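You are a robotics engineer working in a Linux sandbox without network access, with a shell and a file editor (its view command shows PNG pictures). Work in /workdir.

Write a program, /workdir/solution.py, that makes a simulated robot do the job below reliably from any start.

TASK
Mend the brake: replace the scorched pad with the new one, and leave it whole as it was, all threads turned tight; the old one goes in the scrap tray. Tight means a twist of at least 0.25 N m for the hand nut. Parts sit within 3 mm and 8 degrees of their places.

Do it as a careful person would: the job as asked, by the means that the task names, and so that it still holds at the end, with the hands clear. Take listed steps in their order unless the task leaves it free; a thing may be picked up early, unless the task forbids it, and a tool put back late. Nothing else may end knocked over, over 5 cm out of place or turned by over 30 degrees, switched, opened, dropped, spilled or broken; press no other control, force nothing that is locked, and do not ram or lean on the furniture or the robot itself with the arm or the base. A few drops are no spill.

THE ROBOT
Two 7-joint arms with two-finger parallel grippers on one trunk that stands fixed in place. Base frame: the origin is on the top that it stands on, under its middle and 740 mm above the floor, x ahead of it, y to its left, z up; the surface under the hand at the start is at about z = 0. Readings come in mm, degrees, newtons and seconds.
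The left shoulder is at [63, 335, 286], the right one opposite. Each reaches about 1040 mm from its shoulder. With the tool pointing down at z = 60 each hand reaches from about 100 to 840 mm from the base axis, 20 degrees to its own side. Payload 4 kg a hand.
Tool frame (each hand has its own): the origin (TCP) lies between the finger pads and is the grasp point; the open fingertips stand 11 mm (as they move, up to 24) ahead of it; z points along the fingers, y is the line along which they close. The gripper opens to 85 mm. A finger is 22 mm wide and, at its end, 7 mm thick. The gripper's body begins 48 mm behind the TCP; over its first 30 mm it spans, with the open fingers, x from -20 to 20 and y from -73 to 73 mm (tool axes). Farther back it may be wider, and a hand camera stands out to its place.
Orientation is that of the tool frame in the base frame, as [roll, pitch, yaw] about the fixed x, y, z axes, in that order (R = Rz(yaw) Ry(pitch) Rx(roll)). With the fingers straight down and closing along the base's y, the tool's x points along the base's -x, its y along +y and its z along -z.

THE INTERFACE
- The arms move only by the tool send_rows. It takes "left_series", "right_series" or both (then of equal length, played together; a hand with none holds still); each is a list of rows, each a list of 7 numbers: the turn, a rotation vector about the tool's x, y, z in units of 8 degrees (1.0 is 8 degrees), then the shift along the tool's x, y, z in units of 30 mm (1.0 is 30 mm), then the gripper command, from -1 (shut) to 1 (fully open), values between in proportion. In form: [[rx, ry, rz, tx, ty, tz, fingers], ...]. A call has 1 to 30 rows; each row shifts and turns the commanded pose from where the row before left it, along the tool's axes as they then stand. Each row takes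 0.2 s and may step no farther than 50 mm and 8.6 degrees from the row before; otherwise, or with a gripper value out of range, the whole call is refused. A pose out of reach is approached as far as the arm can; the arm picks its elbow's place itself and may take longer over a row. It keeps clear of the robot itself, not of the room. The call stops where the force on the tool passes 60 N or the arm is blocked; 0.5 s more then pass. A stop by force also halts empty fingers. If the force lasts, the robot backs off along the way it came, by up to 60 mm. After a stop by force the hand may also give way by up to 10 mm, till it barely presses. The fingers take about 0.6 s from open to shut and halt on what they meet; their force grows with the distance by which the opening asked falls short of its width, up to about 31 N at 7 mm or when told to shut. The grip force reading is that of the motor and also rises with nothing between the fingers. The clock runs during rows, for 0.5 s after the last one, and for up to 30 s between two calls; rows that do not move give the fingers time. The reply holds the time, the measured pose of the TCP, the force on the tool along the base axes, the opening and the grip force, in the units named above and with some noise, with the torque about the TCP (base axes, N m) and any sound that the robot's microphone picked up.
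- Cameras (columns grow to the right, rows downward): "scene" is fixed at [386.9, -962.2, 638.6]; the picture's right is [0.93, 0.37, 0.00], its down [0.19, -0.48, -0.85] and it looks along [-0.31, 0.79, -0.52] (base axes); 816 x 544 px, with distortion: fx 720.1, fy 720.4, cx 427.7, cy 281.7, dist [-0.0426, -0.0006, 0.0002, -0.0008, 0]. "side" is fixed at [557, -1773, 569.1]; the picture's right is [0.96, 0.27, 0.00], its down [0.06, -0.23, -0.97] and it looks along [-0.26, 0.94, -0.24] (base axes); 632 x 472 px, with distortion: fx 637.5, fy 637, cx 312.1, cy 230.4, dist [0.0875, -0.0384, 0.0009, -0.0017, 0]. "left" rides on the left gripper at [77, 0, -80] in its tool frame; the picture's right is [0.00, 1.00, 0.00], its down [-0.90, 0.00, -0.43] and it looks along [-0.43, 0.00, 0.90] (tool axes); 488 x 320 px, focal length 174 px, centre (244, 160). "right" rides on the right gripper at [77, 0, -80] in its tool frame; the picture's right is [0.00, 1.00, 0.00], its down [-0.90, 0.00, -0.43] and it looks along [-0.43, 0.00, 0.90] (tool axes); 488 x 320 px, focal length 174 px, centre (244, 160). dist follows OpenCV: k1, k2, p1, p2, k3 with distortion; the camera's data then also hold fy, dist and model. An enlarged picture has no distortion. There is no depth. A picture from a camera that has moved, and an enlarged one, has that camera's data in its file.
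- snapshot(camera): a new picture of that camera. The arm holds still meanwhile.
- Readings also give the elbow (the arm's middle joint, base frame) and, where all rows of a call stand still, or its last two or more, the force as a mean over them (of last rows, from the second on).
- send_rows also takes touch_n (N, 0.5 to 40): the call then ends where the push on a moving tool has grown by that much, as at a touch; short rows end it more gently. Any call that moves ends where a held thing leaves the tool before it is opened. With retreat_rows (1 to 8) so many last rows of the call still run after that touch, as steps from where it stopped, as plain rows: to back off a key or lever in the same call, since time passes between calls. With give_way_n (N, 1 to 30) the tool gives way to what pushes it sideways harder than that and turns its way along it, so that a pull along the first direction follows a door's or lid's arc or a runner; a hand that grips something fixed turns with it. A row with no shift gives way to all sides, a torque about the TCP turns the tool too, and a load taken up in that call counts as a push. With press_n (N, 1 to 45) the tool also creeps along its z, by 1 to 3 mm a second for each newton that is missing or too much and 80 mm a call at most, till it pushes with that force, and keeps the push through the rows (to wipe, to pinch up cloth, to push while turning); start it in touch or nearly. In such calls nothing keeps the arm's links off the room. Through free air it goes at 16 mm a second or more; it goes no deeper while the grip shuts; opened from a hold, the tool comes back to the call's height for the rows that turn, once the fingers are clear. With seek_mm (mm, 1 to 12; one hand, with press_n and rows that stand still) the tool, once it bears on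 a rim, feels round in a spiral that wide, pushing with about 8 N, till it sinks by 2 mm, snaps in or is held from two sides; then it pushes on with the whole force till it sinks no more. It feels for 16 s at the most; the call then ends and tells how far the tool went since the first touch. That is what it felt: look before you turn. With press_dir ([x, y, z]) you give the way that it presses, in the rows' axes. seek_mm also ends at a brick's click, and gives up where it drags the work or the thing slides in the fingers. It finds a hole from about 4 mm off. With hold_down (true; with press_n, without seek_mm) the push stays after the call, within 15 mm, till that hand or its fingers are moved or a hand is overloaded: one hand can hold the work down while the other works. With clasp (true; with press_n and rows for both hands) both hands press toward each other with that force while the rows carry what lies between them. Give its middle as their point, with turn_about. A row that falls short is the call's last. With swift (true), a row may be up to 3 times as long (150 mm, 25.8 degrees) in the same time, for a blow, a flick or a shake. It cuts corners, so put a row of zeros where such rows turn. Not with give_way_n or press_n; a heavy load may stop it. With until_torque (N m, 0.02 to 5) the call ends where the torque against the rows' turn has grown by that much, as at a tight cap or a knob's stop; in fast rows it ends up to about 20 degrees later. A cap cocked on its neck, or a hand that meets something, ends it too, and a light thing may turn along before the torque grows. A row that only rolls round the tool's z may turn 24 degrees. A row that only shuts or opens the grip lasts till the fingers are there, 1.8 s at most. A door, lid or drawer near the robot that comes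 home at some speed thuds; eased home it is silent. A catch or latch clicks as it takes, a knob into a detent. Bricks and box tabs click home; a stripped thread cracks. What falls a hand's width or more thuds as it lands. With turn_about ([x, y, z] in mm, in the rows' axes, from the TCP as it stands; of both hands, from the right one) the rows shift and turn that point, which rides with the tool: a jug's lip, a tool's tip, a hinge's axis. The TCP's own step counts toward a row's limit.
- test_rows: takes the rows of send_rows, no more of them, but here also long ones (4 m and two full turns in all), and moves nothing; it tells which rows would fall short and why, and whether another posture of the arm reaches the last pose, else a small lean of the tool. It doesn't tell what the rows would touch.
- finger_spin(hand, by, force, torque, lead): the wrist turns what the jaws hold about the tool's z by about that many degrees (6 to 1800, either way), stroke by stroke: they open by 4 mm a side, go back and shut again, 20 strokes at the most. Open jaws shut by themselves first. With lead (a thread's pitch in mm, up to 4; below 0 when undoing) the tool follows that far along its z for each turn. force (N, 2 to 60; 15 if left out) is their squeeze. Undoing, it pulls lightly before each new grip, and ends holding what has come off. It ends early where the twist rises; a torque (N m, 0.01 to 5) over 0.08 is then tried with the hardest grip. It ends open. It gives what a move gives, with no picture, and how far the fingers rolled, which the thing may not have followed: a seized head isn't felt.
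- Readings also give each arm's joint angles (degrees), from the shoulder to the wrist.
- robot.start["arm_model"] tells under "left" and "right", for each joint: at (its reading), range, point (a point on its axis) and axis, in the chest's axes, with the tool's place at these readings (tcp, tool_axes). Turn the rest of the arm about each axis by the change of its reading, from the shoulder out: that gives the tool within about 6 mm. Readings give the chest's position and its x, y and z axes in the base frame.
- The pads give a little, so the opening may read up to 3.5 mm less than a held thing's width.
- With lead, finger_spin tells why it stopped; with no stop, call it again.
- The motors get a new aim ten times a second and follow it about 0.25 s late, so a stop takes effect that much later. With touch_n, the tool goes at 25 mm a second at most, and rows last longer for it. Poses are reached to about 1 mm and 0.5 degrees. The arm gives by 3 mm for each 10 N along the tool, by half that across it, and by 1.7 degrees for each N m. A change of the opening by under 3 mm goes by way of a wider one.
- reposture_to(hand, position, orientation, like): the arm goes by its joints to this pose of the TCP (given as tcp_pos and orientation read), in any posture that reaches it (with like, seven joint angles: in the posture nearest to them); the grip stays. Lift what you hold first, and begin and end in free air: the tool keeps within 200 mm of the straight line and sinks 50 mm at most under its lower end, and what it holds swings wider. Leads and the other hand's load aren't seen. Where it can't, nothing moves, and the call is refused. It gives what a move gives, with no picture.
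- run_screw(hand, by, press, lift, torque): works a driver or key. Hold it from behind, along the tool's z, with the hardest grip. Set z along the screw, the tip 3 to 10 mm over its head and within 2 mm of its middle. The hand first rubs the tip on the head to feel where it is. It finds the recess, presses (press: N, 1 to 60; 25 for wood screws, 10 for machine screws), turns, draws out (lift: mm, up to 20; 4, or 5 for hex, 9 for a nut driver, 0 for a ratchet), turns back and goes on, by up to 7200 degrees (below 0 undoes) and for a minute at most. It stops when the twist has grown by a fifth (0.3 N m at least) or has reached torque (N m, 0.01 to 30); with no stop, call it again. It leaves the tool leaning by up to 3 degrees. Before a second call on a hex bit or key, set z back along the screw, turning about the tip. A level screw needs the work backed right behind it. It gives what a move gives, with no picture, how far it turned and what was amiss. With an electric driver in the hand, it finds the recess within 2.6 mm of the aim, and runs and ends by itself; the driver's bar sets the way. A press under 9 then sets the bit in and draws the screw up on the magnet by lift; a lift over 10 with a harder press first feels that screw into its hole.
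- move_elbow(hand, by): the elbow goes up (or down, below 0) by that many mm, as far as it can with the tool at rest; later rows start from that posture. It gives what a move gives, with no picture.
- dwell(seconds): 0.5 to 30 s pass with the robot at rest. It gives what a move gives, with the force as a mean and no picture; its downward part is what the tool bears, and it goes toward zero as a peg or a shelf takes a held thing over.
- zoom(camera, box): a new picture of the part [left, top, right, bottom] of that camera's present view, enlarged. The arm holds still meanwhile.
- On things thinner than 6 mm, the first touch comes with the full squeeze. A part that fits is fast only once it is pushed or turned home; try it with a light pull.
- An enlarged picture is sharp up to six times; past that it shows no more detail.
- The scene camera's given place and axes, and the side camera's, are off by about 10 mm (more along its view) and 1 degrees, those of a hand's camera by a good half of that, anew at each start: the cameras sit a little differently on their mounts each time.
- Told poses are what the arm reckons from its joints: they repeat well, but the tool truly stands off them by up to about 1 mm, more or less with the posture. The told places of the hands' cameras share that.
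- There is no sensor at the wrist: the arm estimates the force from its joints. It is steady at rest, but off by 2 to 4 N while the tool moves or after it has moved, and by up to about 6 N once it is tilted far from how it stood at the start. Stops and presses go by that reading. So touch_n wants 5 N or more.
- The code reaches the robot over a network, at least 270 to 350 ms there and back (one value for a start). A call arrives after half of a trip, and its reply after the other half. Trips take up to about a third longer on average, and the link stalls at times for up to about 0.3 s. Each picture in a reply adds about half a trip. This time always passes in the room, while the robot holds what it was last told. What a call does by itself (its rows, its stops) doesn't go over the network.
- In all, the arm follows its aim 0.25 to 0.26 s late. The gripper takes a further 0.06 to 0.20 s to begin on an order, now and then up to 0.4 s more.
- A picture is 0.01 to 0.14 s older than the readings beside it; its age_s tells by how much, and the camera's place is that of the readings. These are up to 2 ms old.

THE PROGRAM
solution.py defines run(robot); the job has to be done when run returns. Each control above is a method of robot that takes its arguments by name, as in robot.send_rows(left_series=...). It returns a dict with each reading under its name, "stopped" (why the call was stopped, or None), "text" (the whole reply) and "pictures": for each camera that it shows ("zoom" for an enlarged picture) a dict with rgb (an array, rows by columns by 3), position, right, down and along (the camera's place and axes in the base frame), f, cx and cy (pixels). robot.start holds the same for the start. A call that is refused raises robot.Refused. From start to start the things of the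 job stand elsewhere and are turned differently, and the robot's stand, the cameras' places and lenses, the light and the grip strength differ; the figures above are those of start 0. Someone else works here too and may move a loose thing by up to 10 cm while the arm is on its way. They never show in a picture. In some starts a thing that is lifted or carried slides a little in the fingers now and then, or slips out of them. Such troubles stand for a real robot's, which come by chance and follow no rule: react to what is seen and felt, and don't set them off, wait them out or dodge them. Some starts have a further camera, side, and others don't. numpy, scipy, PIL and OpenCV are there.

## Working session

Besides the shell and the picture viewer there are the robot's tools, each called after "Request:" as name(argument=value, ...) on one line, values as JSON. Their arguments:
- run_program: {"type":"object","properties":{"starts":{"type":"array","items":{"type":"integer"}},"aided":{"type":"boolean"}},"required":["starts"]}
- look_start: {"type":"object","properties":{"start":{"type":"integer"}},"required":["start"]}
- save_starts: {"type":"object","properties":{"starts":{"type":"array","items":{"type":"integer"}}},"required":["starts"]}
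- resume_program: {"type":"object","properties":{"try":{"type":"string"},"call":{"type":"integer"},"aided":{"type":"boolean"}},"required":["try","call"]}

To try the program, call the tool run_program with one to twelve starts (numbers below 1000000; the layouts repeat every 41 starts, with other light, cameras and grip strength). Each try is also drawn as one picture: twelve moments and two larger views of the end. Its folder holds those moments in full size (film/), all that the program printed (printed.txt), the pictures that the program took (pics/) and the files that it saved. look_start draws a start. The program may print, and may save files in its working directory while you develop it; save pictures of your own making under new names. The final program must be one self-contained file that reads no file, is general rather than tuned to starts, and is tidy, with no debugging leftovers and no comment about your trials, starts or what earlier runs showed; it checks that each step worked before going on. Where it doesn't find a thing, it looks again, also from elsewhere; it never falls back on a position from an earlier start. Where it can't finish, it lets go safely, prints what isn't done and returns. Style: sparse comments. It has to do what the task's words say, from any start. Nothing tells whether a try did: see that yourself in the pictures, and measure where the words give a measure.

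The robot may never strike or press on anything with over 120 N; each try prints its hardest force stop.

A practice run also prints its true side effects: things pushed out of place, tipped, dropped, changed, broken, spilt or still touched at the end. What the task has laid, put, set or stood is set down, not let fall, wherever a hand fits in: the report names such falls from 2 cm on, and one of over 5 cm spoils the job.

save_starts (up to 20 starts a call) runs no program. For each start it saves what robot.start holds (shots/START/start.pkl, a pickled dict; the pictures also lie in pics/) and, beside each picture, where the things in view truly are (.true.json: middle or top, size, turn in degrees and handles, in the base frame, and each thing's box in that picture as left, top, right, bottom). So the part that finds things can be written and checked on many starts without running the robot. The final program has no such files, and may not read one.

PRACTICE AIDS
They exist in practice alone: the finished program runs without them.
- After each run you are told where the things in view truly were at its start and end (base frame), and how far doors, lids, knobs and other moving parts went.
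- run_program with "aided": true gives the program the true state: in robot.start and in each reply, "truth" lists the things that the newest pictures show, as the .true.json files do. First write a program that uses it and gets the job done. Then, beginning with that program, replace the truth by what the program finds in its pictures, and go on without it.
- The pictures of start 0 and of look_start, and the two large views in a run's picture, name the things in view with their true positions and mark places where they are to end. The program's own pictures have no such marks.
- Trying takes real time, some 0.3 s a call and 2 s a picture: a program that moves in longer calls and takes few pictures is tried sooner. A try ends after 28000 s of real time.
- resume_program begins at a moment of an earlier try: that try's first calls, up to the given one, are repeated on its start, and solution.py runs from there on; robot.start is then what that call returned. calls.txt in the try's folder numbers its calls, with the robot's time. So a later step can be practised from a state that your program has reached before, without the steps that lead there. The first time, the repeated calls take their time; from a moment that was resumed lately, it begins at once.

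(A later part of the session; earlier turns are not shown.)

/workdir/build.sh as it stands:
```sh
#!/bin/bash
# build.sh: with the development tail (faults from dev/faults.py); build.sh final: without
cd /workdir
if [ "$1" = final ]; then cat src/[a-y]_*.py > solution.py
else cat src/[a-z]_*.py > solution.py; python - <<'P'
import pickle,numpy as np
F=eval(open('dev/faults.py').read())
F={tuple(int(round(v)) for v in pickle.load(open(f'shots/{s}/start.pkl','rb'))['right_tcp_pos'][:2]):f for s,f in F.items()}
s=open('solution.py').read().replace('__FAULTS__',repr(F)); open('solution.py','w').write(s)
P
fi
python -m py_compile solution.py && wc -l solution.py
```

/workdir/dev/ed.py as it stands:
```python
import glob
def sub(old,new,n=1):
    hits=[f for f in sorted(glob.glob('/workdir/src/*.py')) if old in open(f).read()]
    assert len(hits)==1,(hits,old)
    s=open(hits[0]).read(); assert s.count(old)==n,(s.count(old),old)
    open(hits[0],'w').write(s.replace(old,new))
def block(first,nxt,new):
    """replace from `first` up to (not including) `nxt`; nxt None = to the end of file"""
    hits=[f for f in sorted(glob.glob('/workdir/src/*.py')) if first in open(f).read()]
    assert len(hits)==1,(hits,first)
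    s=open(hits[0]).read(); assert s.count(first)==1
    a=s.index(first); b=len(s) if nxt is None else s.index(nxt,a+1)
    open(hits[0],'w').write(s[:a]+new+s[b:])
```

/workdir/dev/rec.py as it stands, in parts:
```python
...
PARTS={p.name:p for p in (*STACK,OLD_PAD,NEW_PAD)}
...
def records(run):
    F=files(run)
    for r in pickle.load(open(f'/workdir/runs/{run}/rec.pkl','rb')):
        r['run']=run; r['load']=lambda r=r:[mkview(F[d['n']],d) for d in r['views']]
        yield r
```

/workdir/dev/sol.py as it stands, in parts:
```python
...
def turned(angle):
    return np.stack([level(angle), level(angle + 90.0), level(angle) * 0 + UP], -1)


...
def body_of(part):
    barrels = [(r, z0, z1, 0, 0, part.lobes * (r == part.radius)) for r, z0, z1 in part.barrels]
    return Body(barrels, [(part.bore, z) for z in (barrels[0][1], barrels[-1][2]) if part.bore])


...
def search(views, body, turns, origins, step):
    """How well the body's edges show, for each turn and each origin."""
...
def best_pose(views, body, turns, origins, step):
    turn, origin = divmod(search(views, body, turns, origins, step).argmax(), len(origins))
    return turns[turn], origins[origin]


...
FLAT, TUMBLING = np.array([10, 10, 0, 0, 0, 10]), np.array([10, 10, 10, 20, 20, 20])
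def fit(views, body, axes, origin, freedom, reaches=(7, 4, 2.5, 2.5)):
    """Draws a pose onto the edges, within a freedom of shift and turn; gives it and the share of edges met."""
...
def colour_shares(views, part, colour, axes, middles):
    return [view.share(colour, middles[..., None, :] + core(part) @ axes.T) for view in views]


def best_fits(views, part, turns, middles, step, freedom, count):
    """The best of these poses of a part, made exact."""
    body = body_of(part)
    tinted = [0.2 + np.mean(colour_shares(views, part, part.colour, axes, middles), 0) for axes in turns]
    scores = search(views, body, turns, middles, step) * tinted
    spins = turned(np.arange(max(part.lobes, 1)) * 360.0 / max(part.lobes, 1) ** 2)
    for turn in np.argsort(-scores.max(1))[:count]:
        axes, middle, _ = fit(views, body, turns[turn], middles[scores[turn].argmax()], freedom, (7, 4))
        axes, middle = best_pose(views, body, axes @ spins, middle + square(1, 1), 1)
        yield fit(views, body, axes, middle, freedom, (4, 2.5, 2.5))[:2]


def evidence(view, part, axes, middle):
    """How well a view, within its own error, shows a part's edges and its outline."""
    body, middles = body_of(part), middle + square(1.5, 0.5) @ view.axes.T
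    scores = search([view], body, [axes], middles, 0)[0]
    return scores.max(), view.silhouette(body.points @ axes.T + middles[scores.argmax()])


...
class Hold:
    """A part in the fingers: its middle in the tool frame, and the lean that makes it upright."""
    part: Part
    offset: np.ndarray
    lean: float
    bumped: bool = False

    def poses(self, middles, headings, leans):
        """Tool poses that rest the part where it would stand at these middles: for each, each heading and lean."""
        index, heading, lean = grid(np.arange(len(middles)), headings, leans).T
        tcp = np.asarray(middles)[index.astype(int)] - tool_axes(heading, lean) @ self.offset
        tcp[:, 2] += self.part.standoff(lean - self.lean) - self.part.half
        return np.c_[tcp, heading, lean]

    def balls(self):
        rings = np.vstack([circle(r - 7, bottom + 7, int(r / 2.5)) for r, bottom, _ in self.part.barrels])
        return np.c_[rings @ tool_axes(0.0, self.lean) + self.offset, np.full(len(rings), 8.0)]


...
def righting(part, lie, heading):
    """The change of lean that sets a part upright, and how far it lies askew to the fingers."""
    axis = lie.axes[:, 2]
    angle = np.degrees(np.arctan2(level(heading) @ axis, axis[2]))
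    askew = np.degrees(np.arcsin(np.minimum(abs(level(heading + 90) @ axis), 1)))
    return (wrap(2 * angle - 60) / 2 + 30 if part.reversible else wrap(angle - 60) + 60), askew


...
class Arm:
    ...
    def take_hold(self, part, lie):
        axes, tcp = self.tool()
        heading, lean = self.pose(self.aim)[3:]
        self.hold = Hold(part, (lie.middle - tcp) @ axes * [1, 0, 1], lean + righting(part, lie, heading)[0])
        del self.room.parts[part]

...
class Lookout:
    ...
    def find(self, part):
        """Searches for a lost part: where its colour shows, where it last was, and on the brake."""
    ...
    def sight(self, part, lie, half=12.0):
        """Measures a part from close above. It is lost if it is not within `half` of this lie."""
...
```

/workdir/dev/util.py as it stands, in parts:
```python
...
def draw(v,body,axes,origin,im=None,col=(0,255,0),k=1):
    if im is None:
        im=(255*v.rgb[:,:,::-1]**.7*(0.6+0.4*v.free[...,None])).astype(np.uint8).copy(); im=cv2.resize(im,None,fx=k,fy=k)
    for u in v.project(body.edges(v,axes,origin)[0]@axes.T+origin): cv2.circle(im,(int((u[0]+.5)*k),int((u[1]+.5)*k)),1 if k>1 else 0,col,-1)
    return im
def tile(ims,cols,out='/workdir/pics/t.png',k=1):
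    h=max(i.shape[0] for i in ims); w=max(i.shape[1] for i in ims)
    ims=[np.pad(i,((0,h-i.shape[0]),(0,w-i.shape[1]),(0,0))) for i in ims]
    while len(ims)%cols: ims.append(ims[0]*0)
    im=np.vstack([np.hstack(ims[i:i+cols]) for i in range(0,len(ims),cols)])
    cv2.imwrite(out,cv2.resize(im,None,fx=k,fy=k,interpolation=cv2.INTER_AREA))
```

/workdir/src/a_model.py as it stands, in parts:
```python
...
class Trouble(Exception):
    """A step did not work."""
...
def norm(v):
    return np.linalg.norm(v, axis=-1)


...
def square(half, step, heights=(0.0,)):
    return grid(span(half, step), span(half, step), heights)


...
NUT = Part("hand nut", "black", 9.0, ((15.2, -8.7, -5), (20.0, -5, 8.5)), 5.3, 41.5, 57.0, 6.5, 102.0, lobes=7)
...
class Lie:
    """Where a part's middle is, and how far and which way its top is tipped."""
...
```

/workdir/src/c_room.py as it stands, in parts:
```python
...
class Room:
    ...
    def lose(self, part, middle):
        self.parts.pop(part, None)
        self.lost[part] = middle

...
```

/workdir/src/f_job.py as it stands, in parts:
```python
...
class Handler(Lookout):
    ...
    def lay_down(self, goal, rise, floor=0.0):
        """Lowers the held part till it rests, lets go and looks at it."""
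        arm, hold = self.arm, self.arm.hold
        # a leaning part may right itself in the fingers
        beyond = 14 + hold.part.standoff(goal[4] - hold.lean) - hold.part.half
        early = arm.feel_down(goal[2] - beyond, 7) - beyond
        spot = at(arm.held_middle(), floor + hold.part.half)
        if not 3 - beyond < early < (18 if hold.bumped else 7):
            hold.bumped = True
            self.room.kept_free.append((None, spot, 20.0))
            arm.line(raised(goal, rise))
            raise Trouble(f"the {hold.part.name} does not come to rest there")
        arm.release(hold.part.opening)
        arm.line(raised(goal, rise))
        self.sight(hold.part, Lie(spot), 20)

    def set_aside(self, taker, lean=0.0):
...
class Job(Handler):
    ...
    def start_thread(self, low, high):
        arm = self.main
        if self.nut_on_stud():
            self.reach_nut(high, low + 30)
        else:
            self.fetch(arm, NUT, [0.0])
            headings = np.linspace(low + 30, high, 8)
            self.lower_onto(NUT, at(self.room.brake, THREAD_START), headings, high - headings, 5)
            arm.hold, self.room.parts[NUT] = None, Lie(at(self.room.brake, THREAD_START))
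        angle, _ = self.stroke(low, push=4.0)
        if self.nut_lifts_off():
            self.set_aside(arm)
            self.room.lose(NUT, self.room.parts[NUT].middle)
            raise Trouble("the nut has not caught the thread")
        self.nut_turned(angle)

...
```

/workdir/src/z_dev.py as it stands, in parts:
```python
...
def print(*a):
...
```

```bash
cd /workdir && grep -h "shifted hand nut .* 102. *\] 10 " runs/03[1-5]_*/log.txt | sed 's/.*met //' | awk '{print $1}' | sort -n | uniq -c | awk '{printf "%s:%s ",$2,$1}'; echo; for r in runs/03[1-5]_*; do grep -h "centred" $r/log.txt | python -c "
import sys,re,numpy as np
for l in sys.stdin:
    a=re.findall(r'\[([^\]]*)\]',l); b=np.array(a[1].split(),float); t=np.array(a[3].replace(',',' ').split(),float); print('%.1f'%np.linalg.norm(b[:2]-t[:2]),end=' ')
"; done; echo; cat dev/rec.py; ls runs/035_start39/pics | head -40
```

```text
0.42:2 0.44:1 0.47:1 0.55:2 0.56:5 0.57:6 0.58:9 0.59:13 0.60:9 0.61:7 0.62:5 0.63:9 0.64:8 0.65:5 0.66:12 0.67:8 0.68:10 0.69:4 0.70:5 0.72:1 
0.2 0.3 0.7 0.4 1.0 0.2 0.1 0.4 0.1 0.7 0.6 0.2 0.4 0.2 0.4 0.5 0.9 0.2 0.2 0.8 0.6 0.9 0.1 0.3 0.2 0.4 0.5 0.1 0.4 0.3 0.4 0.7 0.2 0.4 0.6 1.5 0.5 0.3 0.6 0.4 0.9 0.3 1.1 0.7 0.4 1.1 0.4 0.7 1.4 0.4 0.9 0.5 0.4 0.4 0.8 0.4 1.6 0.3 0.6 1.1 
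from util import *
import os
PARTS={p.name:p for p in (*STACK,OLD_PAD,NEW_PAD)}
def files(run):
    d='/workdir/runs/'+run
    calls=[l.split() for l in open(d+'/calls.txt') if l.split() and l.split()[0].isdigit()]
    fs=[x[:-4] for x in sorted(glob.glob(d+'/pics/*.png')) if '/000_' not in x]
    ns=[int(c[0]) for c in calls if c[3] in('zoom','snapshot')]
    assert len(ns)==len(fs),(len(ns),len(fs))
    return dict(zip(ns,fs))
def mkview(f,d):
    v=View(pic(f)); v.eye,v.axes,v.grey,v.fixed=d['eye'],d['axes'],d['grey'],False
    v.free=np.unpackbits(d['free'])[:v.free.size].reshape(v.free.shape).astype(np.float32); v.file=f
    return v
def records(run):
    F=files(run)
    for r in pickle.load(open(f'/workdir/runs/{run}/rec.pkl','rb')):
        r['run']=run; r['load']=lambda r=r:[mkview(F[d['n']],d) for d in r['views']]
        yield r
000_left.json
000_left.png
000_right.json
000_right.png
000_scene.json
000_scene.png
000_side.json
000_side.png
003_zoom.json
003_zoom.png
007_zoom.json
007_zoom.png
008_left.json
008_left.png
009_right.json
009_right.png
010_scene.json
010_scene.png
011_side.json
011_side.png
018_left.json
018_left.png
022_left.json
022_left.png
026_left.json
026_left.png
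027_scene.json
027_scene.png
028_side.json
028_side.png
032_left.json
032_left.png
036_zoom.json
036_zoom.png
039_zoom.json
039_zoom.png
043_zoom.json
043_zoom.png
046_zoom.json
046_zoom.png
```

```bash
cd /workdir/dev && cat > t_cn.py <<'P'
from rec import *
ims=[]
for run,ns in (('035_start39',(36,39,42)),('035_start7',(38,41,44))):
    for r in records(run):
        if r['kind']=='shifted' and r['n'] in ns:
            v,=r['load'](); lie=Lie(**r['arg'][0])
            (axes,middle),=best_fits([v],NUT,[lie.axes],square(10,2)+lie.middle,2,FLAT,1)
            print(run,r['n'],middle,evidence(v,NUT,axes,middle),v.rgb.shape)
            ims.append(draw(v,body_of(NUT),axes,middle))
tile(ims,3,k=1)
P
python t_cn.py
```

```text
035_start39 36 [  54.3 -151.6  102. ] (np.float64(0.41511392690445154), np.float64(0.9793518662866755)) (320, 488, 3)
035_start39 39 [  54.  -151.5  102. ] (np.float64(0.44470515796883686), np.float64(1.0)) (320, 488, 3)
035_start39 42 [  49.2 -148.7  102. ] (np.float64(0.6277811623391032), np.float64(0.9755753432934899)) (320, 488, 3)
035_start7 38 [209.8 285.1 102. ] (np.float64(0.4179006182394121), np.float64(0.9833333333333333)) (320, 488, 3)
035_start7 41 [211.4 282.6 102. ] (np.float64(0.589693780298853), np.float64(0.9956995502635781)) (320, 488, 3)
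035_start7 44 [210.2 283.2 102. ] (np.float64(0.6736287895304829), np.float64(0.9808095922811587)) (320, 488, 3)
```

View /workdir/pics/t.png

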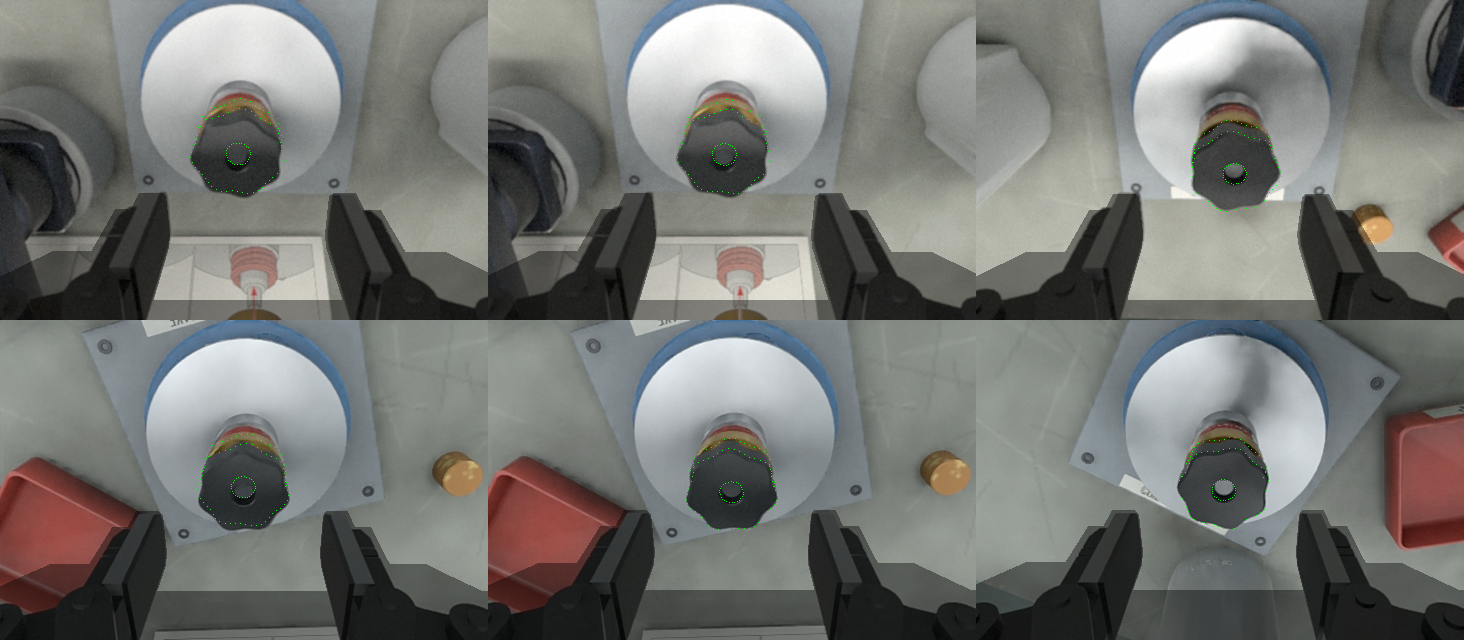

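```bash
cd /workdir/dev && cat > t_cn2.py <<'P'
from rec import *
import sol
def bf(views, part, turns, middles, step, freedom, count, half):
    body = body_of(part)
    tinted = [0.2 + np.mean(colour_shares(views, part, part.colour, axes, middles), 0) for axes in turns]
    scores = search(views, body, turns, middles, step) * tinted
    spins = turned(np.arange(max(part.lobes, 1)) * 360.0 / max(part.lobes, 1) ** 2)
    for turn in np.argsort(-scores.max(1))[:count]:
        axes, middle, _ = fit(views, body, turns[turn], middles[scores[turn].argmax()], freedom, (7, 4))
        axes, middle = best_pose(views, body, axes @ spins, middle + square(half, 1), 1)
        yield fit(views, body, axes, middle, freedom, (4, 2.5, 2.5))[:2]
res={}
for run in sorted(os.listdir('/workdir/runs')):
    if run[:3] not in('032','033','034','035'): continue
    for r in records(run):
        if r['kind']!='shifted' or not r['truth']: continue
        part=PARTS[r['part']]; lie=Lie(**r['arg'][0]); t=np.array(r['truth']['centre'])
        if norm(t-lie.middle)>14 or lie.tilt or r['truth']['tilt']>5: continue
        v,=r['load'](); o=[]
        for half in (1,4):
            (axes,middle),=bf([v],part,[lie.axes],square(r['arg'][1],2)+lie.middle,2,FLAT,1,half)
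            o+=[evidence(v,part,axes,middle)[0],norm((middle-t)[:2])]
        res.setdefault(part.name,[]).append(o)
        if abs(o[0]-o[2])>0.04: print(run,r['n'],part.name,'%.2f %.1f -> %.2f %.1f'%tuple(o))
np.set_printoptions(precision=2)
for k,v in res.items():
    v=np.array(v);print(k,len(v),'min ev',v[:,[0,2]].min(0),'p5',np.percentile(v[:,[0,2]],5,axis=0),'err p95',np.percentile(v[:,[1,3]],95,axis=0),v[:,[1,3]].max(0))
P
time python t_cn2.py
```

```text
033_start225 209 brake spring 0.45 5.3 -> 0.51 0.4
033_start233 173 brake spring 0.43 4.1 -> 0.52 1.0
033_start240 36 hand nut 0.47 2.9 -> 0.65 0.3
035_start39 36 hand nut 0.42 4.6 -> 0.49 1.8
035_start7 38 hand nut 0.42 3.0 -> 0.60 0.9
hand nut 238 min ev [0.42 0.48] p5 [0.56 0.57] err p95 [1.85 1.8 ] [4.57 3.01]
thrust collar 137 min ev [0.6 0.6] p5 [0.63 0.63] err p95 [1.73 1.73] [2.38 2.38]
brake spring 146 min ev [0.43 0.49] p5 [0.51 0.52] err p95 [2.07 1.8 ] [5.25 3.74]
pressure plate 141 min ev [0.5 0.5] p5 [0.54 0.54] err p95 [1.64 1.64] [2.51 2.51]
scorched pad 93 min ev [0.61 0.61] p5 [0.67 0.67] err p95 [3.42 3.42] [4.14 4.14]
new pad 146 min ev [0.56 0.56] p5 [0.59 0.59] err p95 [1.94 1.94] [3.48 3.48]
real	1m57.822s
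user	1m52.211s
sys	0m2.938s
```

```bash
cd /workdir/dev && python - <<'P'
from ed import *
sub("best_pose(views, body, axes @ spins, middle + square(1, 1), 1)","best_pose(views, body, axes @ spins, middle + square(4, 1), 1)")
sub("    bumped: bool = False\n","    doubtful: bool\n")
sub('''        self.hold = Hold(part, (lie.middle - tcp) @ axes * [1, 0, 1], lean + righting(part, lie, heading)[0])
''','''        offset = (lie.middle - tcp) @ axes * [1, 0, 1]
        self.hold = Hold(part, offset, lean + righting(part, lie, heading)[0], doubtful=lie.tilt > 0)
''')
sub('''(18 if hold.bumped else 7):
            hold.bumped = True
''','''(18 if hold.doubtful else 7):
            hold.doubtful = True
''')
sub('''        self.sight(hold.part, Lie(spot), 20)
''','''        if hold.part is NUT and hold.doubtful:      # one view does not tell which way up it is
            self.find(NUT)
        else:
            self.sight(hold.part, Lie(spot), 20)
''')
sub('''            self.set_aside(arm)
            self.room.lose(NUT, self.room.parts[NUT].middle)
            raise Trouble("the nut has not caught the thread")
''','''            arm.hold.doubtful = True
            raise Trouble("the nut has not caught the thread")
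''')
P
cd .. && grep -n "bumped" src/*.py dev/*.py; cat > dev/faults.py <<'P'
{12: [("brake spring", 1, 4, 8), ("pressure plate", 2, 9, 0), ("hand nut", 2, 3, 0)],
 39: [("hand nut", 1, 4, 40), ("new pad", 1, 5, 24)],
 7: [("hand nut", 2, 5, -32), ("scorched pad", 1, 4, 32)],
 0: [("hand nut", 1, 3, 56), ("thrust collar", 1, 3, 40)],
 5: [("hand nut", 2, 2, 24), ("pressure plate", 1, 3, 16)],
 9: [("hand nut", 1, 2, -48), ("brake spring", 2, 6, 0)],
 14: [("hand nut", 1, 6, 0), ("hand nut", 2, 6, 0), ("hand nut", 3, 6, 0)],
 17: [("hand nut", 2, 8, 48), ("new pad", 1, 7, 0)],
 23: [("hand nut", 1, 1, 24), ("scorched pad", 1, 7, 0)],
 29: [("hand nut", 2, 4, 64), ("thrust collar", 2, 3, 0)],
 31: [("pressure plate", 1, 2, 0), ("hand nut", 2, 6, 16)],
 33: [("brake spring", 1, 0, 0), ("thrust collar", 1, 0, 0), ("hand nut", 1, 0, 0)]}
P
./build.sh
```

```text
dev/sol.py:884:    bumped: bool = False
dev/sol.py:1659:        if not 3 - beyond < early < (18 if hold.bumped else 7):
dev/sol.py:1660:            hold.bumped = True
2153 solution.py
```

Request:
run_program(starts=[12,39,7,0,5,9,14,17,23,29,31,33], aided=true)

```text
start 12: the program ran to its end; ended at 814 s after 369 calls; force stops 0; side effects: none; picture: runs/036_start12/film.png
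truly, at the start (base frame, mm): new pad middle [227.0, 22.0, 10.0], turned -146.0 degrees; pad middle [150.0, 106.0, 32.0], turned -90.0 degrees; pad middle [188.0, 128.0, 32.0], turned -90.0 degrees; pad middle [150.0, 194.0, 32.0], turned -90.0 degrees; pad middle [112.0, 172.0, 32.0], turned -90.0 degrees; pressure plate middle [150.0, 150.0, 52.0], turned -90.0 degrees; brake spring middle [150.0, 150.0, 73.0], turned -90.0 degrees; thrust collar middle [150.0, 150.0, 88.0], turned -90.0 degrees; hand nut middle [150.0, 150.0, 102.0], turned -90.0 degrees; scorched pad middle [112.0, 128.0, 32.0], turned -90.0 degrees; scrap tray top [210.0, -150.0, 4.0], turned -90.0 degrees; leaflet middle [476.0, 195.0, 133.0], turned -77.0 degrees; scrap tray middle [210.0, -150.0, 15.0], turned -90.0 degrees
truly, at the end (base frame, mm): new pad middle [112.0, 128.0, 32.0], turned -124.0 degrees; pad middle [150.0, 106.0, 32.0], turned -89.0 degrees; pad middle [188.0, 128.0, 32.0], turned -90.0 degrees; pad middle [188.0, 171.0, 32.0], turned -92.0 degrees; pad middle [150.0, 194.0, 32.0], turned -90.0 degrees; pad middle [112.0, 172.0, 32.0], turned -90.0 degrees; pressure plate middle [150.0, 150.0, 52.0], turned 2.0 degrees; brake spring middle [149.0, 150.0, 73.0], turned 166.0 degrees; thrust collar middle [150.0, 150.0, 88.0], turned -87.0 degrees; hand nut middle [150.0, 150.0, 102.0], turned 98.0 degrees; scorched pad middle [212.0, -149.0, 14.0], turned -124.0 degrees; scrap tray top [210.0, -150.0, 4.0], turned -90.0 degrees; scrap tray middle [210.0, -150.0, 15.0], turned -90.0 degrees; leaflet middle [476.0, 195.0, 133.0], turned -77.0 degrees
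[110] Setback: the brake spring slipped out of the fingers.
[174] Setback: the pressure plate slipped out of the fingers.
[189] Setback: the pressure plate is not to be found.
[286] Setback: the hand nut slipped out of the fingers.
[369] The brake is mended.

start 39: the program ran to its end; ended at 717 s after 363 calls; force stops 0; side effects: fb nut on the floor; picture: runs/036_start39/film.png
truly, at the start (base frame, mm): new pad middle [155.0, -29.0, 10.0], turned -119.0 degrees; pad middle [50.0, -106.0, 32.0], turned 90.0 degrees; pad middle [50.0, -194.0, 32.0], turned 90.0 degrees; pad middle [88.0, -172.0, 32.0], turned 90.0 degrees; pressure plate middle [50.0, -150.0, 52.0], turned 90.0 degrees; brake spring middle [50.0, -150.0, 73.0], turned 90.0 degrees; thrust collar middle [50.0, -150.0, 88.0], turned 90.0 degrees; hand nut middle [50.0, -150.0, 102.0], turned 90.0 degrees; scorched pad middle [88.0, -128.0, 32.0], turned 90.0 degrees; scrap tray top [155.0, 98.0, 4.0], turned -39.0 degrees
truly, at the end (base frame, mm): new pad middle [155.0, -29.0, 10.0], turned -119.0 degrees; pad middle [50.0, -106.0, 32.0], turned 90.0 degrees; pad middle [12.0, -128.0, 32.0], turned 90.0 degrees; pad middle [50.0, -194.0, 32.0], turned 90.0 degrees; pad middle [88.0, -172.0, 32.0], turned 90.0 degrees; pressure plate middle [50.0, -150.0, 53.0], turned 90.0 degrees; brake spring middle [50.0, -150.0, 73.0], turned 90.0 degrees; thrust collar middle [50.0, -150.0, 88.0], turned 90.0 degrees; scorched pad middle [88.0, -128.0, 32.0], turned 90.0 degrees; scrap tray top [155.0, 98.0, 4.0], turned -39.0 degrees; scrap tray middle [155.0, 98.0, 15.0], turned -39.0 degrees; leaflet middle [-182.0, -12.0, 133.0], turned 91.0 degrees
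[83] Setback: the hand nut slipped out of the fingers.
[112] Setback: the hand nut is not to be found.
[145] Setback: the hand nut is not to be found.
[176] Setback: the hand nut is not to be found.
[209] Setback: the hand nut is not to be found.
[239] Setback: the hand nut is not to be found.
[270] Setback: the hand nut is not to be found.
[302] Setback: the hand nut is not to be found.
[332] Setback: the hand nut is not to be found.
[361] Setback: the hand nut is not to be found.
[361] Not done: ke off the thrust collar; take off the brake spring; take off the pressure plate; pick out the scorched pad; put it in the scrap tray; put in the new pad; put in the pressure plate; put in the brake spring; put in the thrust collar; screw the hand nut tight; check the scrap tray; move the hand clear

start 7: the program ran to its end; ended at 786 s after 427 calls; force stops 0; side effects: none; picture: runs/036_start7/film.png
truly, at the start (base frame, mm): new pad middle [363.0, 327.0, 10.0], turned 89.0 degrees; pad middle [255.0, 271.0, 32.0], turned -135.0 degrees; pad middle [243.0, 314.0, 32.0], turned -135.0 degrees; pad middle [201.0, 325.0, 32.0], turned -135.0 degrees; pressure plate middle [212.0, 283.0, 52.0], turned -135.0 degrees; brake spring middle [212.0, 283.0, 73.0], turned -135.0 degrees; thrust collar middle [212.0, 283.0, 88.0], turned -135.0 degrees; hand nut middle [212.0, 283.0, 102.0], turned -135.0 degrees; scrap tray top [131.0, 120.0, 4.0], turned 85.0 degrees; leaflet middle [466.0, 93.0, 133.0], turned -148.0 degrees
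truly, at the end (base frame, mm): new pad middle [363.0, 327.0, 10.0], turned 89.0 degrees; pad middle [181.0, 251.0, 32.0], turned -135.0 degrees; pad middle [224.0, 240.0, 32.0], turned -135.0 degrees; pad middle [255.0, 271.0, 32.0], turned -135.0 degrees; pad middle [243.0, 314.0, 32.0], turned -135.0 degrees; pad middle [201.0, 325.0, 32.0], turned -135.0 degrees; pressure plate middle [-18.0, 164.0, 11.0], turned -106.0 degrees; brake spring middle [442.0, 263.0, 10.0], turned -150.0 degrees; thrust collar middle [262.0, 143.0, 5.0], turned -135.0 degrees; hand nut middle [372.0, 242.0, 9.0], turned -49.0 degrees; scrap tray top [131.0, 119.0, 4.0], turned 85.0 degrees; leaflet middle [466.0, 93.0, 133.0], turned -148.0 degrees; scrap tray middle [131.0, 119.0, 15.0], turned 85.0 degrees
[82] Setback: the hand nut does not come to rest there.
[144] Setback: the scorched pad slipped out of the fingers.
[171] Setback: the scorched pad is not to be found.
[200] Setback: the scorched pad is not to be found.
[229] Setback: the scorched pad is not to be found.
[263] Setback: the scorched pad is not to be found.
[299] Setback: the scorched pad is not to be found.
[329] Setback: the scorched pad is not to be found.
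[361] Setback: the scorched pad is not to be found.
[395] Setback: the scorched pad is not to be found.
[425] Setback: the scorched pad is not to be found.
[425] Not done: put it in the scrap tray; put in the new pad; put in the pressure plate; put in the brake spring; put in the thrust collar; screw the hand nut tight; check the scrap tray; move the hand clear

start 0: the program ran to its end; ended at 589 s after 296 calls; force stops 0; side effects: none; picture: runs/036_start0/film.png
truly, at the start (base frame, mm): new pad middle [150.0, -355.0, 10.0], turned 147.0 degrees; pad middle [137.0, -208.0, 32.0], turned -45.0 degrees; pressure plate middle [106.0, -177.0, 52.0], turned -45.0 degrees; brake spring middle [106.0, -177.0, 73.0], turned -45.0 degrees; thrust collar middle [106.0, -177.0, 88.0], turned -45.0 degrees; hand nut middle [106.0, -177.0, 102.0], turned -45.0 degrees; scorched pad middle [95.0, -219.0, 32.0], turned -45.0 degrees; scrap tray top [259.0, -286.0, 4.0], turned -175.0 degrees; leaflet middle [323.0, -2.0, 133.0], turned -39.0 degrees
truly, at the end (base frame, mm): new pad middle [95.0, -220.0, 32.0], turned -157.0 degrees; pad middle [137.0, -208.0, 32.0], turned -45.0 degrees; pad middle [149.0, -165.0, 32.0], turned -45.0 degrees; pad middle [117.0, -134.0, 32.0], turned -45.0 degrees; pressure plate middle [106.0, -177.0, 53.0], turned -23.0 degrees; brake spring middle [106.0, -177.0, 73.0], turned -49.0 degrees; thrust collar middle [173.0, -89.0, 5.0], turned -21.0 degrees; hand nut middle [147.0, -47.0, 9.0], turned -24.0 degrees; scorched pad middle [256.0, -285.0, 14.0], turned -41.0 degrees; scrap tray top [259.0, -286.0, 4.0], turned -175.0 degrees; leaflet middle [324.0, -2.0, 133.0], turned -39.0 degrees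; scrap tray middle [259.0, -286.0, 15.0], turned -175.0 degrees
[84] Setback: the hand nut slipped out of the fingers.
[105] Setback: the thrust collar slipped out of the fingers.
[208] Setback: the thrust collar is out of reach.
[217] Setback: the thrust collar is out of reach.
[226] Setback: the thrust collar is out of reach.
[238] Setback: the thrust collar is out of reach.
[248] Setback: the thrust collar is out of reach.
[257] Setback: the thrust collar is out of reach.
[266] Setback: the thrust collar is out of reach.
[275] Setback: the thrust collar is out of reach.
[284] Setback: the thrust collar is out of reach.
[294] Setback: the thrust collar is out of reach.
[294] Not done: put in the thrust collar; screw the hand nut tight; check the scrap tray; move the hand clear

start 5: the program ran to its end; ended at 1135 s after 548 calls; force stops 0; side effects: none; picture: runs/036_start5/film.png
truly, at the start (base frame, mm): new pad middle [270.0, -402.0, 10.0], turned 105.0 degrees; pad middle [243.0, -314.0, 32.0], turned -45.0 degrees; pad middle [255.0, -272.0, 32.0], turned -45.0 degrees; pad middle [223.0, -240.0, 32.0], turned -45.0 degrees; pad middle [181.0, -252.0, 32.0], turned -45.0 degrees; pressure plate middle [212.0, -283.0, 52.0], turned -45.0 degrees; brake spring middle [212.0, -283.0, 73.0], turned -45.0 degrees; thrust collar middle [212.0, -283.0, 88.0], turned -45.0 degrees; hand nut middle [212.0, -283.0, 102.0], turned -45.0 degrees; scorched pad middle [201.0, -325.0, 32.0], turned -45.0 degrees; scrap tray top [370.0, -511.0, 4.0], turned 14.0 degrees; leaflet middle [340.0, -122.0, 133.0], turned -36.0 degrees; scrap tray middle [370.0, -511.0, 15.0], turned 14.0 degrees
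truly, at the end (base frame, mm): new pad middle [201.0, -325.0, 32.0], turned -118.0 degrees; pad middle [243.0, -314.0, 32.0], turned -45.0 degrees; pad middle [255.0, -271.0, 32.0], turned -45.0 degrees; pad middle [224.0, -240.0, 32.0], turned -45.0 degrees; pad middle [181.0, -252.0, 32.0], turned -45.0 degrees; pad middle [169.0, -294.0, 32.0], turned -49.0 degrees; pressure plate middle [281.0, -515.0, 15.0], turned 15.0 degrees; brake spring middle [352.0, -312.0, 10.0], turned -59.0 degrees; thrust collar middle [152.0, -172.0, 5.0], turned -135.0 degrees; scorched pad middle [381.0, -486.0, 14.0], turned 150.0 degrees; scrap tray top [383.0, -513.0, 4.0], turned 21.0 degrees; scrap tray middle [383.0, -513.0, 15.0], turned 21.0 degrees; leaflet middle [340.0, -122.0, 133.0], turned -36.0 degrees
[119] Setback: the pressure plate slipped out of the fingers.
[128] Setback: the pressure plate is not to be found.
[151] Setback: the pressure plate is not to be found.
[174] Setback: the pressure plate is not to be found.
[197] Setback: the pressure plate is not to be found.
[235] Setback: the scrap tray is not in sight.
[292] Setback: the pressure plate is not where it should be.
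[309] Setback: the pressure plate is not to be found.
[339] Setback: the pressure plate is not to be found.
[369] Setback: the pressure plate is not to be found.
[395] Setback: the fingers did not get hold of the pressure plate.
[419] Setback: the pressure plate is not to be found.
[450] Setback: the pressure plate is not to be found.
[480] Setback: the pressure plate is not to be found.
[511] Setback: the pressure plate is not to be found.
[546] Setback: the fingers did not get hold of the pressure plate.
[546] Not done: put in the pressure plate; put in the brake spring; put in the thrust collar; screw the hand nut tight; check the scrap tray; move the hand clear

start 9: the program ran to its end; ended at 737 s after 329 calls; force stops 0; side effects: none; picture: runs/036_start9/film.png
truly, at the start (base frame, mm): new pad middle [316.0, -453.0, 10.0], turned -156.0 degrees; pad middle [243.0, -314.0, 32.0], turned -45.0 degrees; pad middle [255.0, -272.0, 32.0], turned -45.0 degrees; pressure plate middle [212.0, -283.0, 52.0], turned -45.0 degrees; brake spring middle [212.0, -283.0, 73.0], turned -45.0 degrees; thrust collar middle [212.0, -283.0, 88.0], turned -45.0 degrees; hand nut middle [212.0, -283.0, 102.0], turned -45.0 degrees; scorched pad middle [201.0, -325.0, 32.0], turned -45.0 degrees; scrap tray top [467.0, -453.0, 4.0], turned -45.0 degrees; leaflet middle [395.0, -35.0, 133.0], turned -29.0 degrees; scrap tray middle [467.0, -453.0, 15.0], turned -45.0 degrees
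truly, at the end (base frame, mm): new pad middle [200.0, -325.0, 32.0], turned 161.0 degrees; pad middle [243.0, -314.0, 32.0], turned -45.0 degrees; pad middle [255.0, -272.0, 32.0], turned -45.0 degrees; pressure plate middle [212.0, -283.0, 52.0], turned 57.0 degrees; brake spring middle [212.0, -283.0, 73.0], turned -124.0 degrees; thrust collar middle [212.0, -283.0, 88.0], turned -46.0 degrees; hand nut middle [212.0, -283.0, 102.0], turned 63.0 degrees; scorched pad middle [467.0, -449.0, 14.0], turned 12.0 degrees; scrap tray top [467.0, -453.0, 4.0], turned -45.0 degrees; leaflet middle [395.0, -35.0, 133.0], turned -29.0 degrees; scrap tray middle [467.0, -453.0, 15.0], turned -45.0 degrees
[84] Setback: the hand nut slipped out of the fingers.
[155] Setback: the new pad does not come to rest there.
[203] Setback: the brake spring slipped out of the fingers.
[329] The brake is mended.

start 14: the program ran to its end; ended at 703 s after 319 calls; force stops 0; side effects: none; picture: runs/036_start14/film.png
truly, at the start (base frame, mm): new pad middle [392.0, -369.0, 10.0], turned -156.0 degrees; pad middle [243.0, -314.0, 32.0], turned -45.0 degrees; pressure plate middle [212.0, -283.0, 52.0], turned -45.0 degrees; brake spring middle [212.0, -283.0, 73.0], turned -45.0 degrees; thrust collar middle [212.0, -283.0, 88.0], turned -45.0 degrees; hand nut middle [212.0, -283.0, 102.0], turned -45.0 degrees; scorched pad middle [201.0, -325.0, 32.0], turned -45.0 degrees; scrap tray top [225.0, -486.0, 4.0], turned -32.0 degrees; leaflet middle [435.0, -176.0, 133.0], turned -42.0 degrees; scrap tray middle [225.0, -486.0, 15.0], turned -32.0 degrees
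truly, at the end (base frame, mm): new pad middle [201.0, -325.0, 32.0], turned -163.0 degrees; pad middle [244.0, -314.0, 32.0], turned -43.0 degrees; pressure plate middle [212.0, -283.0, 52.0], turned 20.0 degrees; brake spring middle [212.0, -283.0, 73.0], turned -42.0 degrees; thrust collar middle [212.0, -283.0, 88.0], turned -44.0 degrees; hand nut middle [212.0, -283.0, 102.0], turned 129.0 degrees; scorched pad middle [225.0, -488.0, 14.0], turned -33.0 degrees; scrap tray top [225.0, -486.0, 4.0], turned -32.0 degrees; scrap tray middle [225.0, -486.0, 15.0], turned -32.0 degrees; leaflet middle [435.0, -176.0, 133.0], turned -42.0 degrees
[83] Setback: the hand nut slipped out of the fingers.
[149] Setback: the new pad is not where it should be.
[238] Setback: the hand nut slipped out of the fingers.
[260] Setback: the hand nut slipped out of the fingers.
[319] The brake is mended.

start 17: the program ran to its end; ended at 647 s after 282 calls; force stops 0; side effects: none; picture: runs/036_start17/film.png
truly, at the start (base frame, mm): new pad middle [234.0, -37.0, 10.0], turned 59.0 degrees; pad middle [100.0, -156.0, 32.0], turned 90.0 degrees; pad middle [62.0, -178.0, 32.0], turned 90.0 degrees; pressure plate middle [100.0, -200.0, 52.0], turned 90.0 degrees; brake spring middle [100.0, -200.0, 73.0], turned 90.0 degrees; thrust collar middle [100.0, -200.0, 88.0], turned 90.0 degrees; hand nut middle [100.0, -200.0, 102.0], turned 90.0 degrees; scorched pad middle [138.0, -178.0, 32.0], turned 90.0 degrees; scrap tray top [134.0, 35.0, 4.0], turned -103.0 degrees
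truly, at the end (base frame, mm): new pad middle [138.0, -178.0, 32.0], turned 103.0 degrees; pad middle [100.0, -156.0, 32.0], turned 90.0 degrees; pad middle [62.0, -178.0, 32.0], turned 90.0 degrees; pressure plate middle [100.0, -200.0, 52.0], turned 42.0 degrees; brake spring middle [100.0, -200.0, 73.0], turned 90.0 degrees; thrust collar middle [100.0, -200.0, 88.0], turned 88.0 degrees; hand nut middle [100.0, -200.0, 102.0], turned 82.0 degrees; scorched pad middle [137.0, 34.0, 14.0], turned 49.0 degrees; scrap tray top [134.0, 35.0, 4.0], turned -103.0 degrees; scrap tray middle [134.0, 35.0, 15.0], turned -103.0 degrees; leaflet middle [-140.0, -295.0, 133.0], turned 85.0 degrees
[213] Setback: the hand nut slipped out of the fingers.
[282] The brake is mended.

start 23: the program ran to its end; ended at 756 s after 352 calls; force stops 0; side effects: none; picture: runs/036_start23/film.png
truly, at the start (base frame, mm): new pad middle [291.0, -422.0, 10.0], turned 164.0 degrees; pad middle [243.0, -314.0, 32.0], turned -45.0 degrees; pad middle [170.0, -294.0, 32.0], turned -45.0 degrees; pressure plate middle [212.0, -283.0, 52.0], turned -45.0 degrees; brake spring middle [212.0, -283.0, 73.0], turned -45.0 degrees; thrust collar middle [212.0, -283.0, 88.0], turned -45.0 degrees; hand nut middle [212.0, -283.0, 102.0], turned -45.0 degrees; scorched pad middle [201.0, -325.0, 32.0], turned -45.0 degrees; scrap tray top [467.0, -453.0, 4.0], turned -45.0 degrees; leaflet middle [448.0, -113.0, 133.0], turned -52.0 degrees; scrap tray middle [467.0, -453.0, 15.0], turned -45.0 degrees
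truly, at the end (base frame, mm): new pad middle [200.0, -326.0, 32.0], turned 137.0 degrees; pad middle [243.0, -314.0, 32.0], turned -45.0 degrees; pad middle [169.0, -295.0, 32.0], turned -45.0 degrees; pressure plate middle [212.0, -283.0, 52.0], turned 92.0 degrees; brake spring middle [212.0, -284.0, 73.0], turned -46.0 degrees; thrust collar middle [212.0, -283.0, 88.0], turned -47.0 degrees; hand nut middle [212.0, -283.0, 102.0], turned -145.0 degrees; scorched pad middle [464.0, -449.0, 14.0], turned -58.0 degrees; scrap tray top [467.0, -453.0, 4.0], turned -45.0 degrees; leaflet middle [448.0, -113.0, 133.0], turned -52.0 degrees; scrap tray middle [467.0, -453.0, 15.0], turned -45.0 degrees
[83] Setback: the hand nut slipped out of the fingers.
[138] Setback: the scorched pad slipped out of the fingers.
[174] Setback: the scorched pad slipped out of the fingers.
[228] Setback: the pressure plate is not where it should be.
[352] The brake is mended.

start 29: the program ran to its end; ended at 877 s after 385 calls; force stops 0; side effects: none; picture: runs/036_start29/film.png
truly, at the start (base frame, mm): new pad middle [238.0, -445.0, 10.0], turned 158.0 degrees; pad middle [243.0, -314.0, 32.0], turned -45.0 degrees; pad middle [255.0, -272.0, 32.0], turned -45.0 degrees; pressure plate middle [212.0, -283.0, 52.0], turned -45.0 degrees; brake spring middle [212.0, -283.0, 73.0], turned -45.0 degrees; thrust collar middle [212.0, -283.0, 88.0], turned -45.0 degrees; hand nut middle [212.0, -283.0, 102.0], turned -45.0 degrees; scorched pad middle [201.0, -325.0, 32.0], turned -45.0 degrees; scrap tray top [467.0, -453.0, 4.0], turned -45.0 degrees; leaflet middle [399.0, -85.0, 133.0], turned -25.0 degrees; scrap tray middle [467.0, -453.0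, 15.0], turned -45.0 degrees
truly, at the end (base frame, mm): new pad middle [200.0, -326.0, 32.0], turned 132.0 degrees; pad middle [243.0, -314.0, 32.0], turned -45.0 degrees; pad middle [255.0, -272.0, 32.0], turned -45.0 degrees; pressure plate middle [212.0, -283.0, 52.0], turned -1.0 degrees; brake spring middle [212.0, -284.0, 73.0], turned -60.0 degrees; thrust collar middle [212.0, -283.0, 88.0], turned -14.0 degrees; hand nut middle [212.0, -283.0, 102.0], turned 171.0 degrees; scorched pad middle [469.0, -466.0, 14.0], turned -6.0 degrees; scrap tray top [467.0, -453.0, 4.0], turned -45.0 degrees; scrap tray middle [467.0, -453.0, 15.0], turned -45.0 degrees; leaflet middle [399.0, -84.0, 133.0], turned -25.0 degrees
[196] Setback: the thrust collar slipped out of the fingers.
[232] Setback: the hand nut slipped out of the fingers.
[332] Setback: the hand nut cannot be brought within reach.
[385] The brake is mended.

start 31: the program ran to its end; ended at 811 s after 340 calls; force stops 0; side effects: none; picture: runs/036_start31/film.png
truly, at the start (base frame, mm): new pad middle [349.0, -559.0, 10.0], turned -152.0 degrees; pad middle [243.0, -314.0, 32.0], turned -45.0 degrees; pressure plate middle [212.0, -283.0, 52.0], turned -45.0 degrees; brake spring middle [212.0, -283.0, 73.0], turned -45.0 degrees; thrust collar middle [212.0, -283.0, 88.0], turned -45.0 degrees; hand nut middle [212.0, -283.0, 102.0], turned -45.0 degrees; scorched pad middle [201.0, -325.0, 32.0], turned -45.0 degrees; scrap tray top [380.0, -376.0, 4.0], turned -100.0 degrees; leaflet middle [396.0, -25.0, 133.0], turned -51.0 degrees; scrap tray middle [380.0, -376.0, 15.0], turned -100.0 degrees
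truly, at the end (base frame, mm): new pad middle [201.0, -326.0, 32.0], turned -163.0 degrees; pad middle [243.0, -314.0, 32.0], turned -45.0 degrees; pressure plate middle [212.0, -282.0, 52.0], turned 39.0 degrees; brake spring middle [212.0, -284.0, 73.0], turned -94.0 degrees; thrust collar middle [212.0, -283.0, 88.0], turned -59.0 degrees; hand nut middle [212.0, -283.0, 102.0], turned 15.0 degrees; scorched pad middle [375.0, -374.0, 14.0], turned 26.0 degrees; scrap tray top [380.0, -376.0, 4.0], turned -100.0 degrees; scrap tray middle [380.0, -376.0, 15.0], turned -100.0 degrees; leaflet middle [396.0, -25.0, 133.0], turned -51.0 degrees
[88] Setback: the hand nut slipped out of the fingers.
[129] Setback: the pressure plate slipped out of the fingers.
[253] Setback: the hand nut slipped out of the fingers.
[340] The brake is mended.

start 33: the program ran to its end; ended at 800 s after 358 calls; force stops 0; side effects: none; picture: runs/036_start33/film.png
truly, at the start (base frame, mm): new pad middle [364.0, -576.0, 10.0], turned 57.0 degrees; pad middle [243.0, -314.0, 32.0], turned -45.0 degrees; pad middle [223.0, -240.0, 32.0], turned -45.0 degrees; pad middle [181.0, -252.0, 32.0], turned -45.0 degrees; pad middle [170.0, -294.0, 32.0], turned -45.0 degrees; pressure plate middle [212.0, -283.0, 52.0], turned -45.0 degrees; brake spring middle [212.0, -283.0, 73.0], turned -45.0 degrees; thrust collar middle [212.0, -283.0, 88.0], turned -45.0 degrees; hand nut middle [212.0, -283.0, 102.0], turned -45.0 degrees; scorched pad middle [201.0, -325.0, 32.0], turned -45.0 degrees; scrap tray top [371.0, -374.0, 4.0], turned 53.0 degrees; leaflet middle [492.0, -154.0, 133.0], turned -51.0 degrees; scrap tray middle [371.0, -374.0, 15.0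], turned 53.0 degrees
truly, at the end (base frame, mm): new pad middle [200.0, -325.0, 32.0], turned 121.0 degrees; pad middle [244.0, -314.0, 32.0], turned -45.0 degrees; pad middle [255.0, -272.0, 32.0], turned -45.0 degrees; pad middle [223.0, -240.0, 32.0], turned -45.0 degrees; pad middle [181.0, -252.0, 32.0], turned -45.0 degrees; pad middle [169.0, -294.0, 32.0], turned -45.0 degrees; pressure plate middle [212.0, -283.0, 52.0], turned 57.0 degrees; brake spring middle [212.0, -283.0, 73.0], turned -53.0 degrees; thrust collar middle [212.0, -283.0, 88.0], turned -112.0 degrees; hand nut middle [212.0, -283.0, 102.0], turned 161.0 degrees; scorched pad middle [369.0, -374.0, 14.0], turned 11.0 degrees; scrap tray top [371.0, -374.0, 4.0], turned 53.0 degrees; leaflet middle [492.0, -154.0, 133.0], turned -51.0 degrees; scrap tray middle [371.0, -374.0, 15.0], turned 53.0 degrees
[88] Setback: the hand nut slipped out of the fingers.
[138] Setback: the thrust collar slipped out of the fingers.
[174] Setback: the brake spring slipped out of the fingers.
[358] The brake is mended.
```

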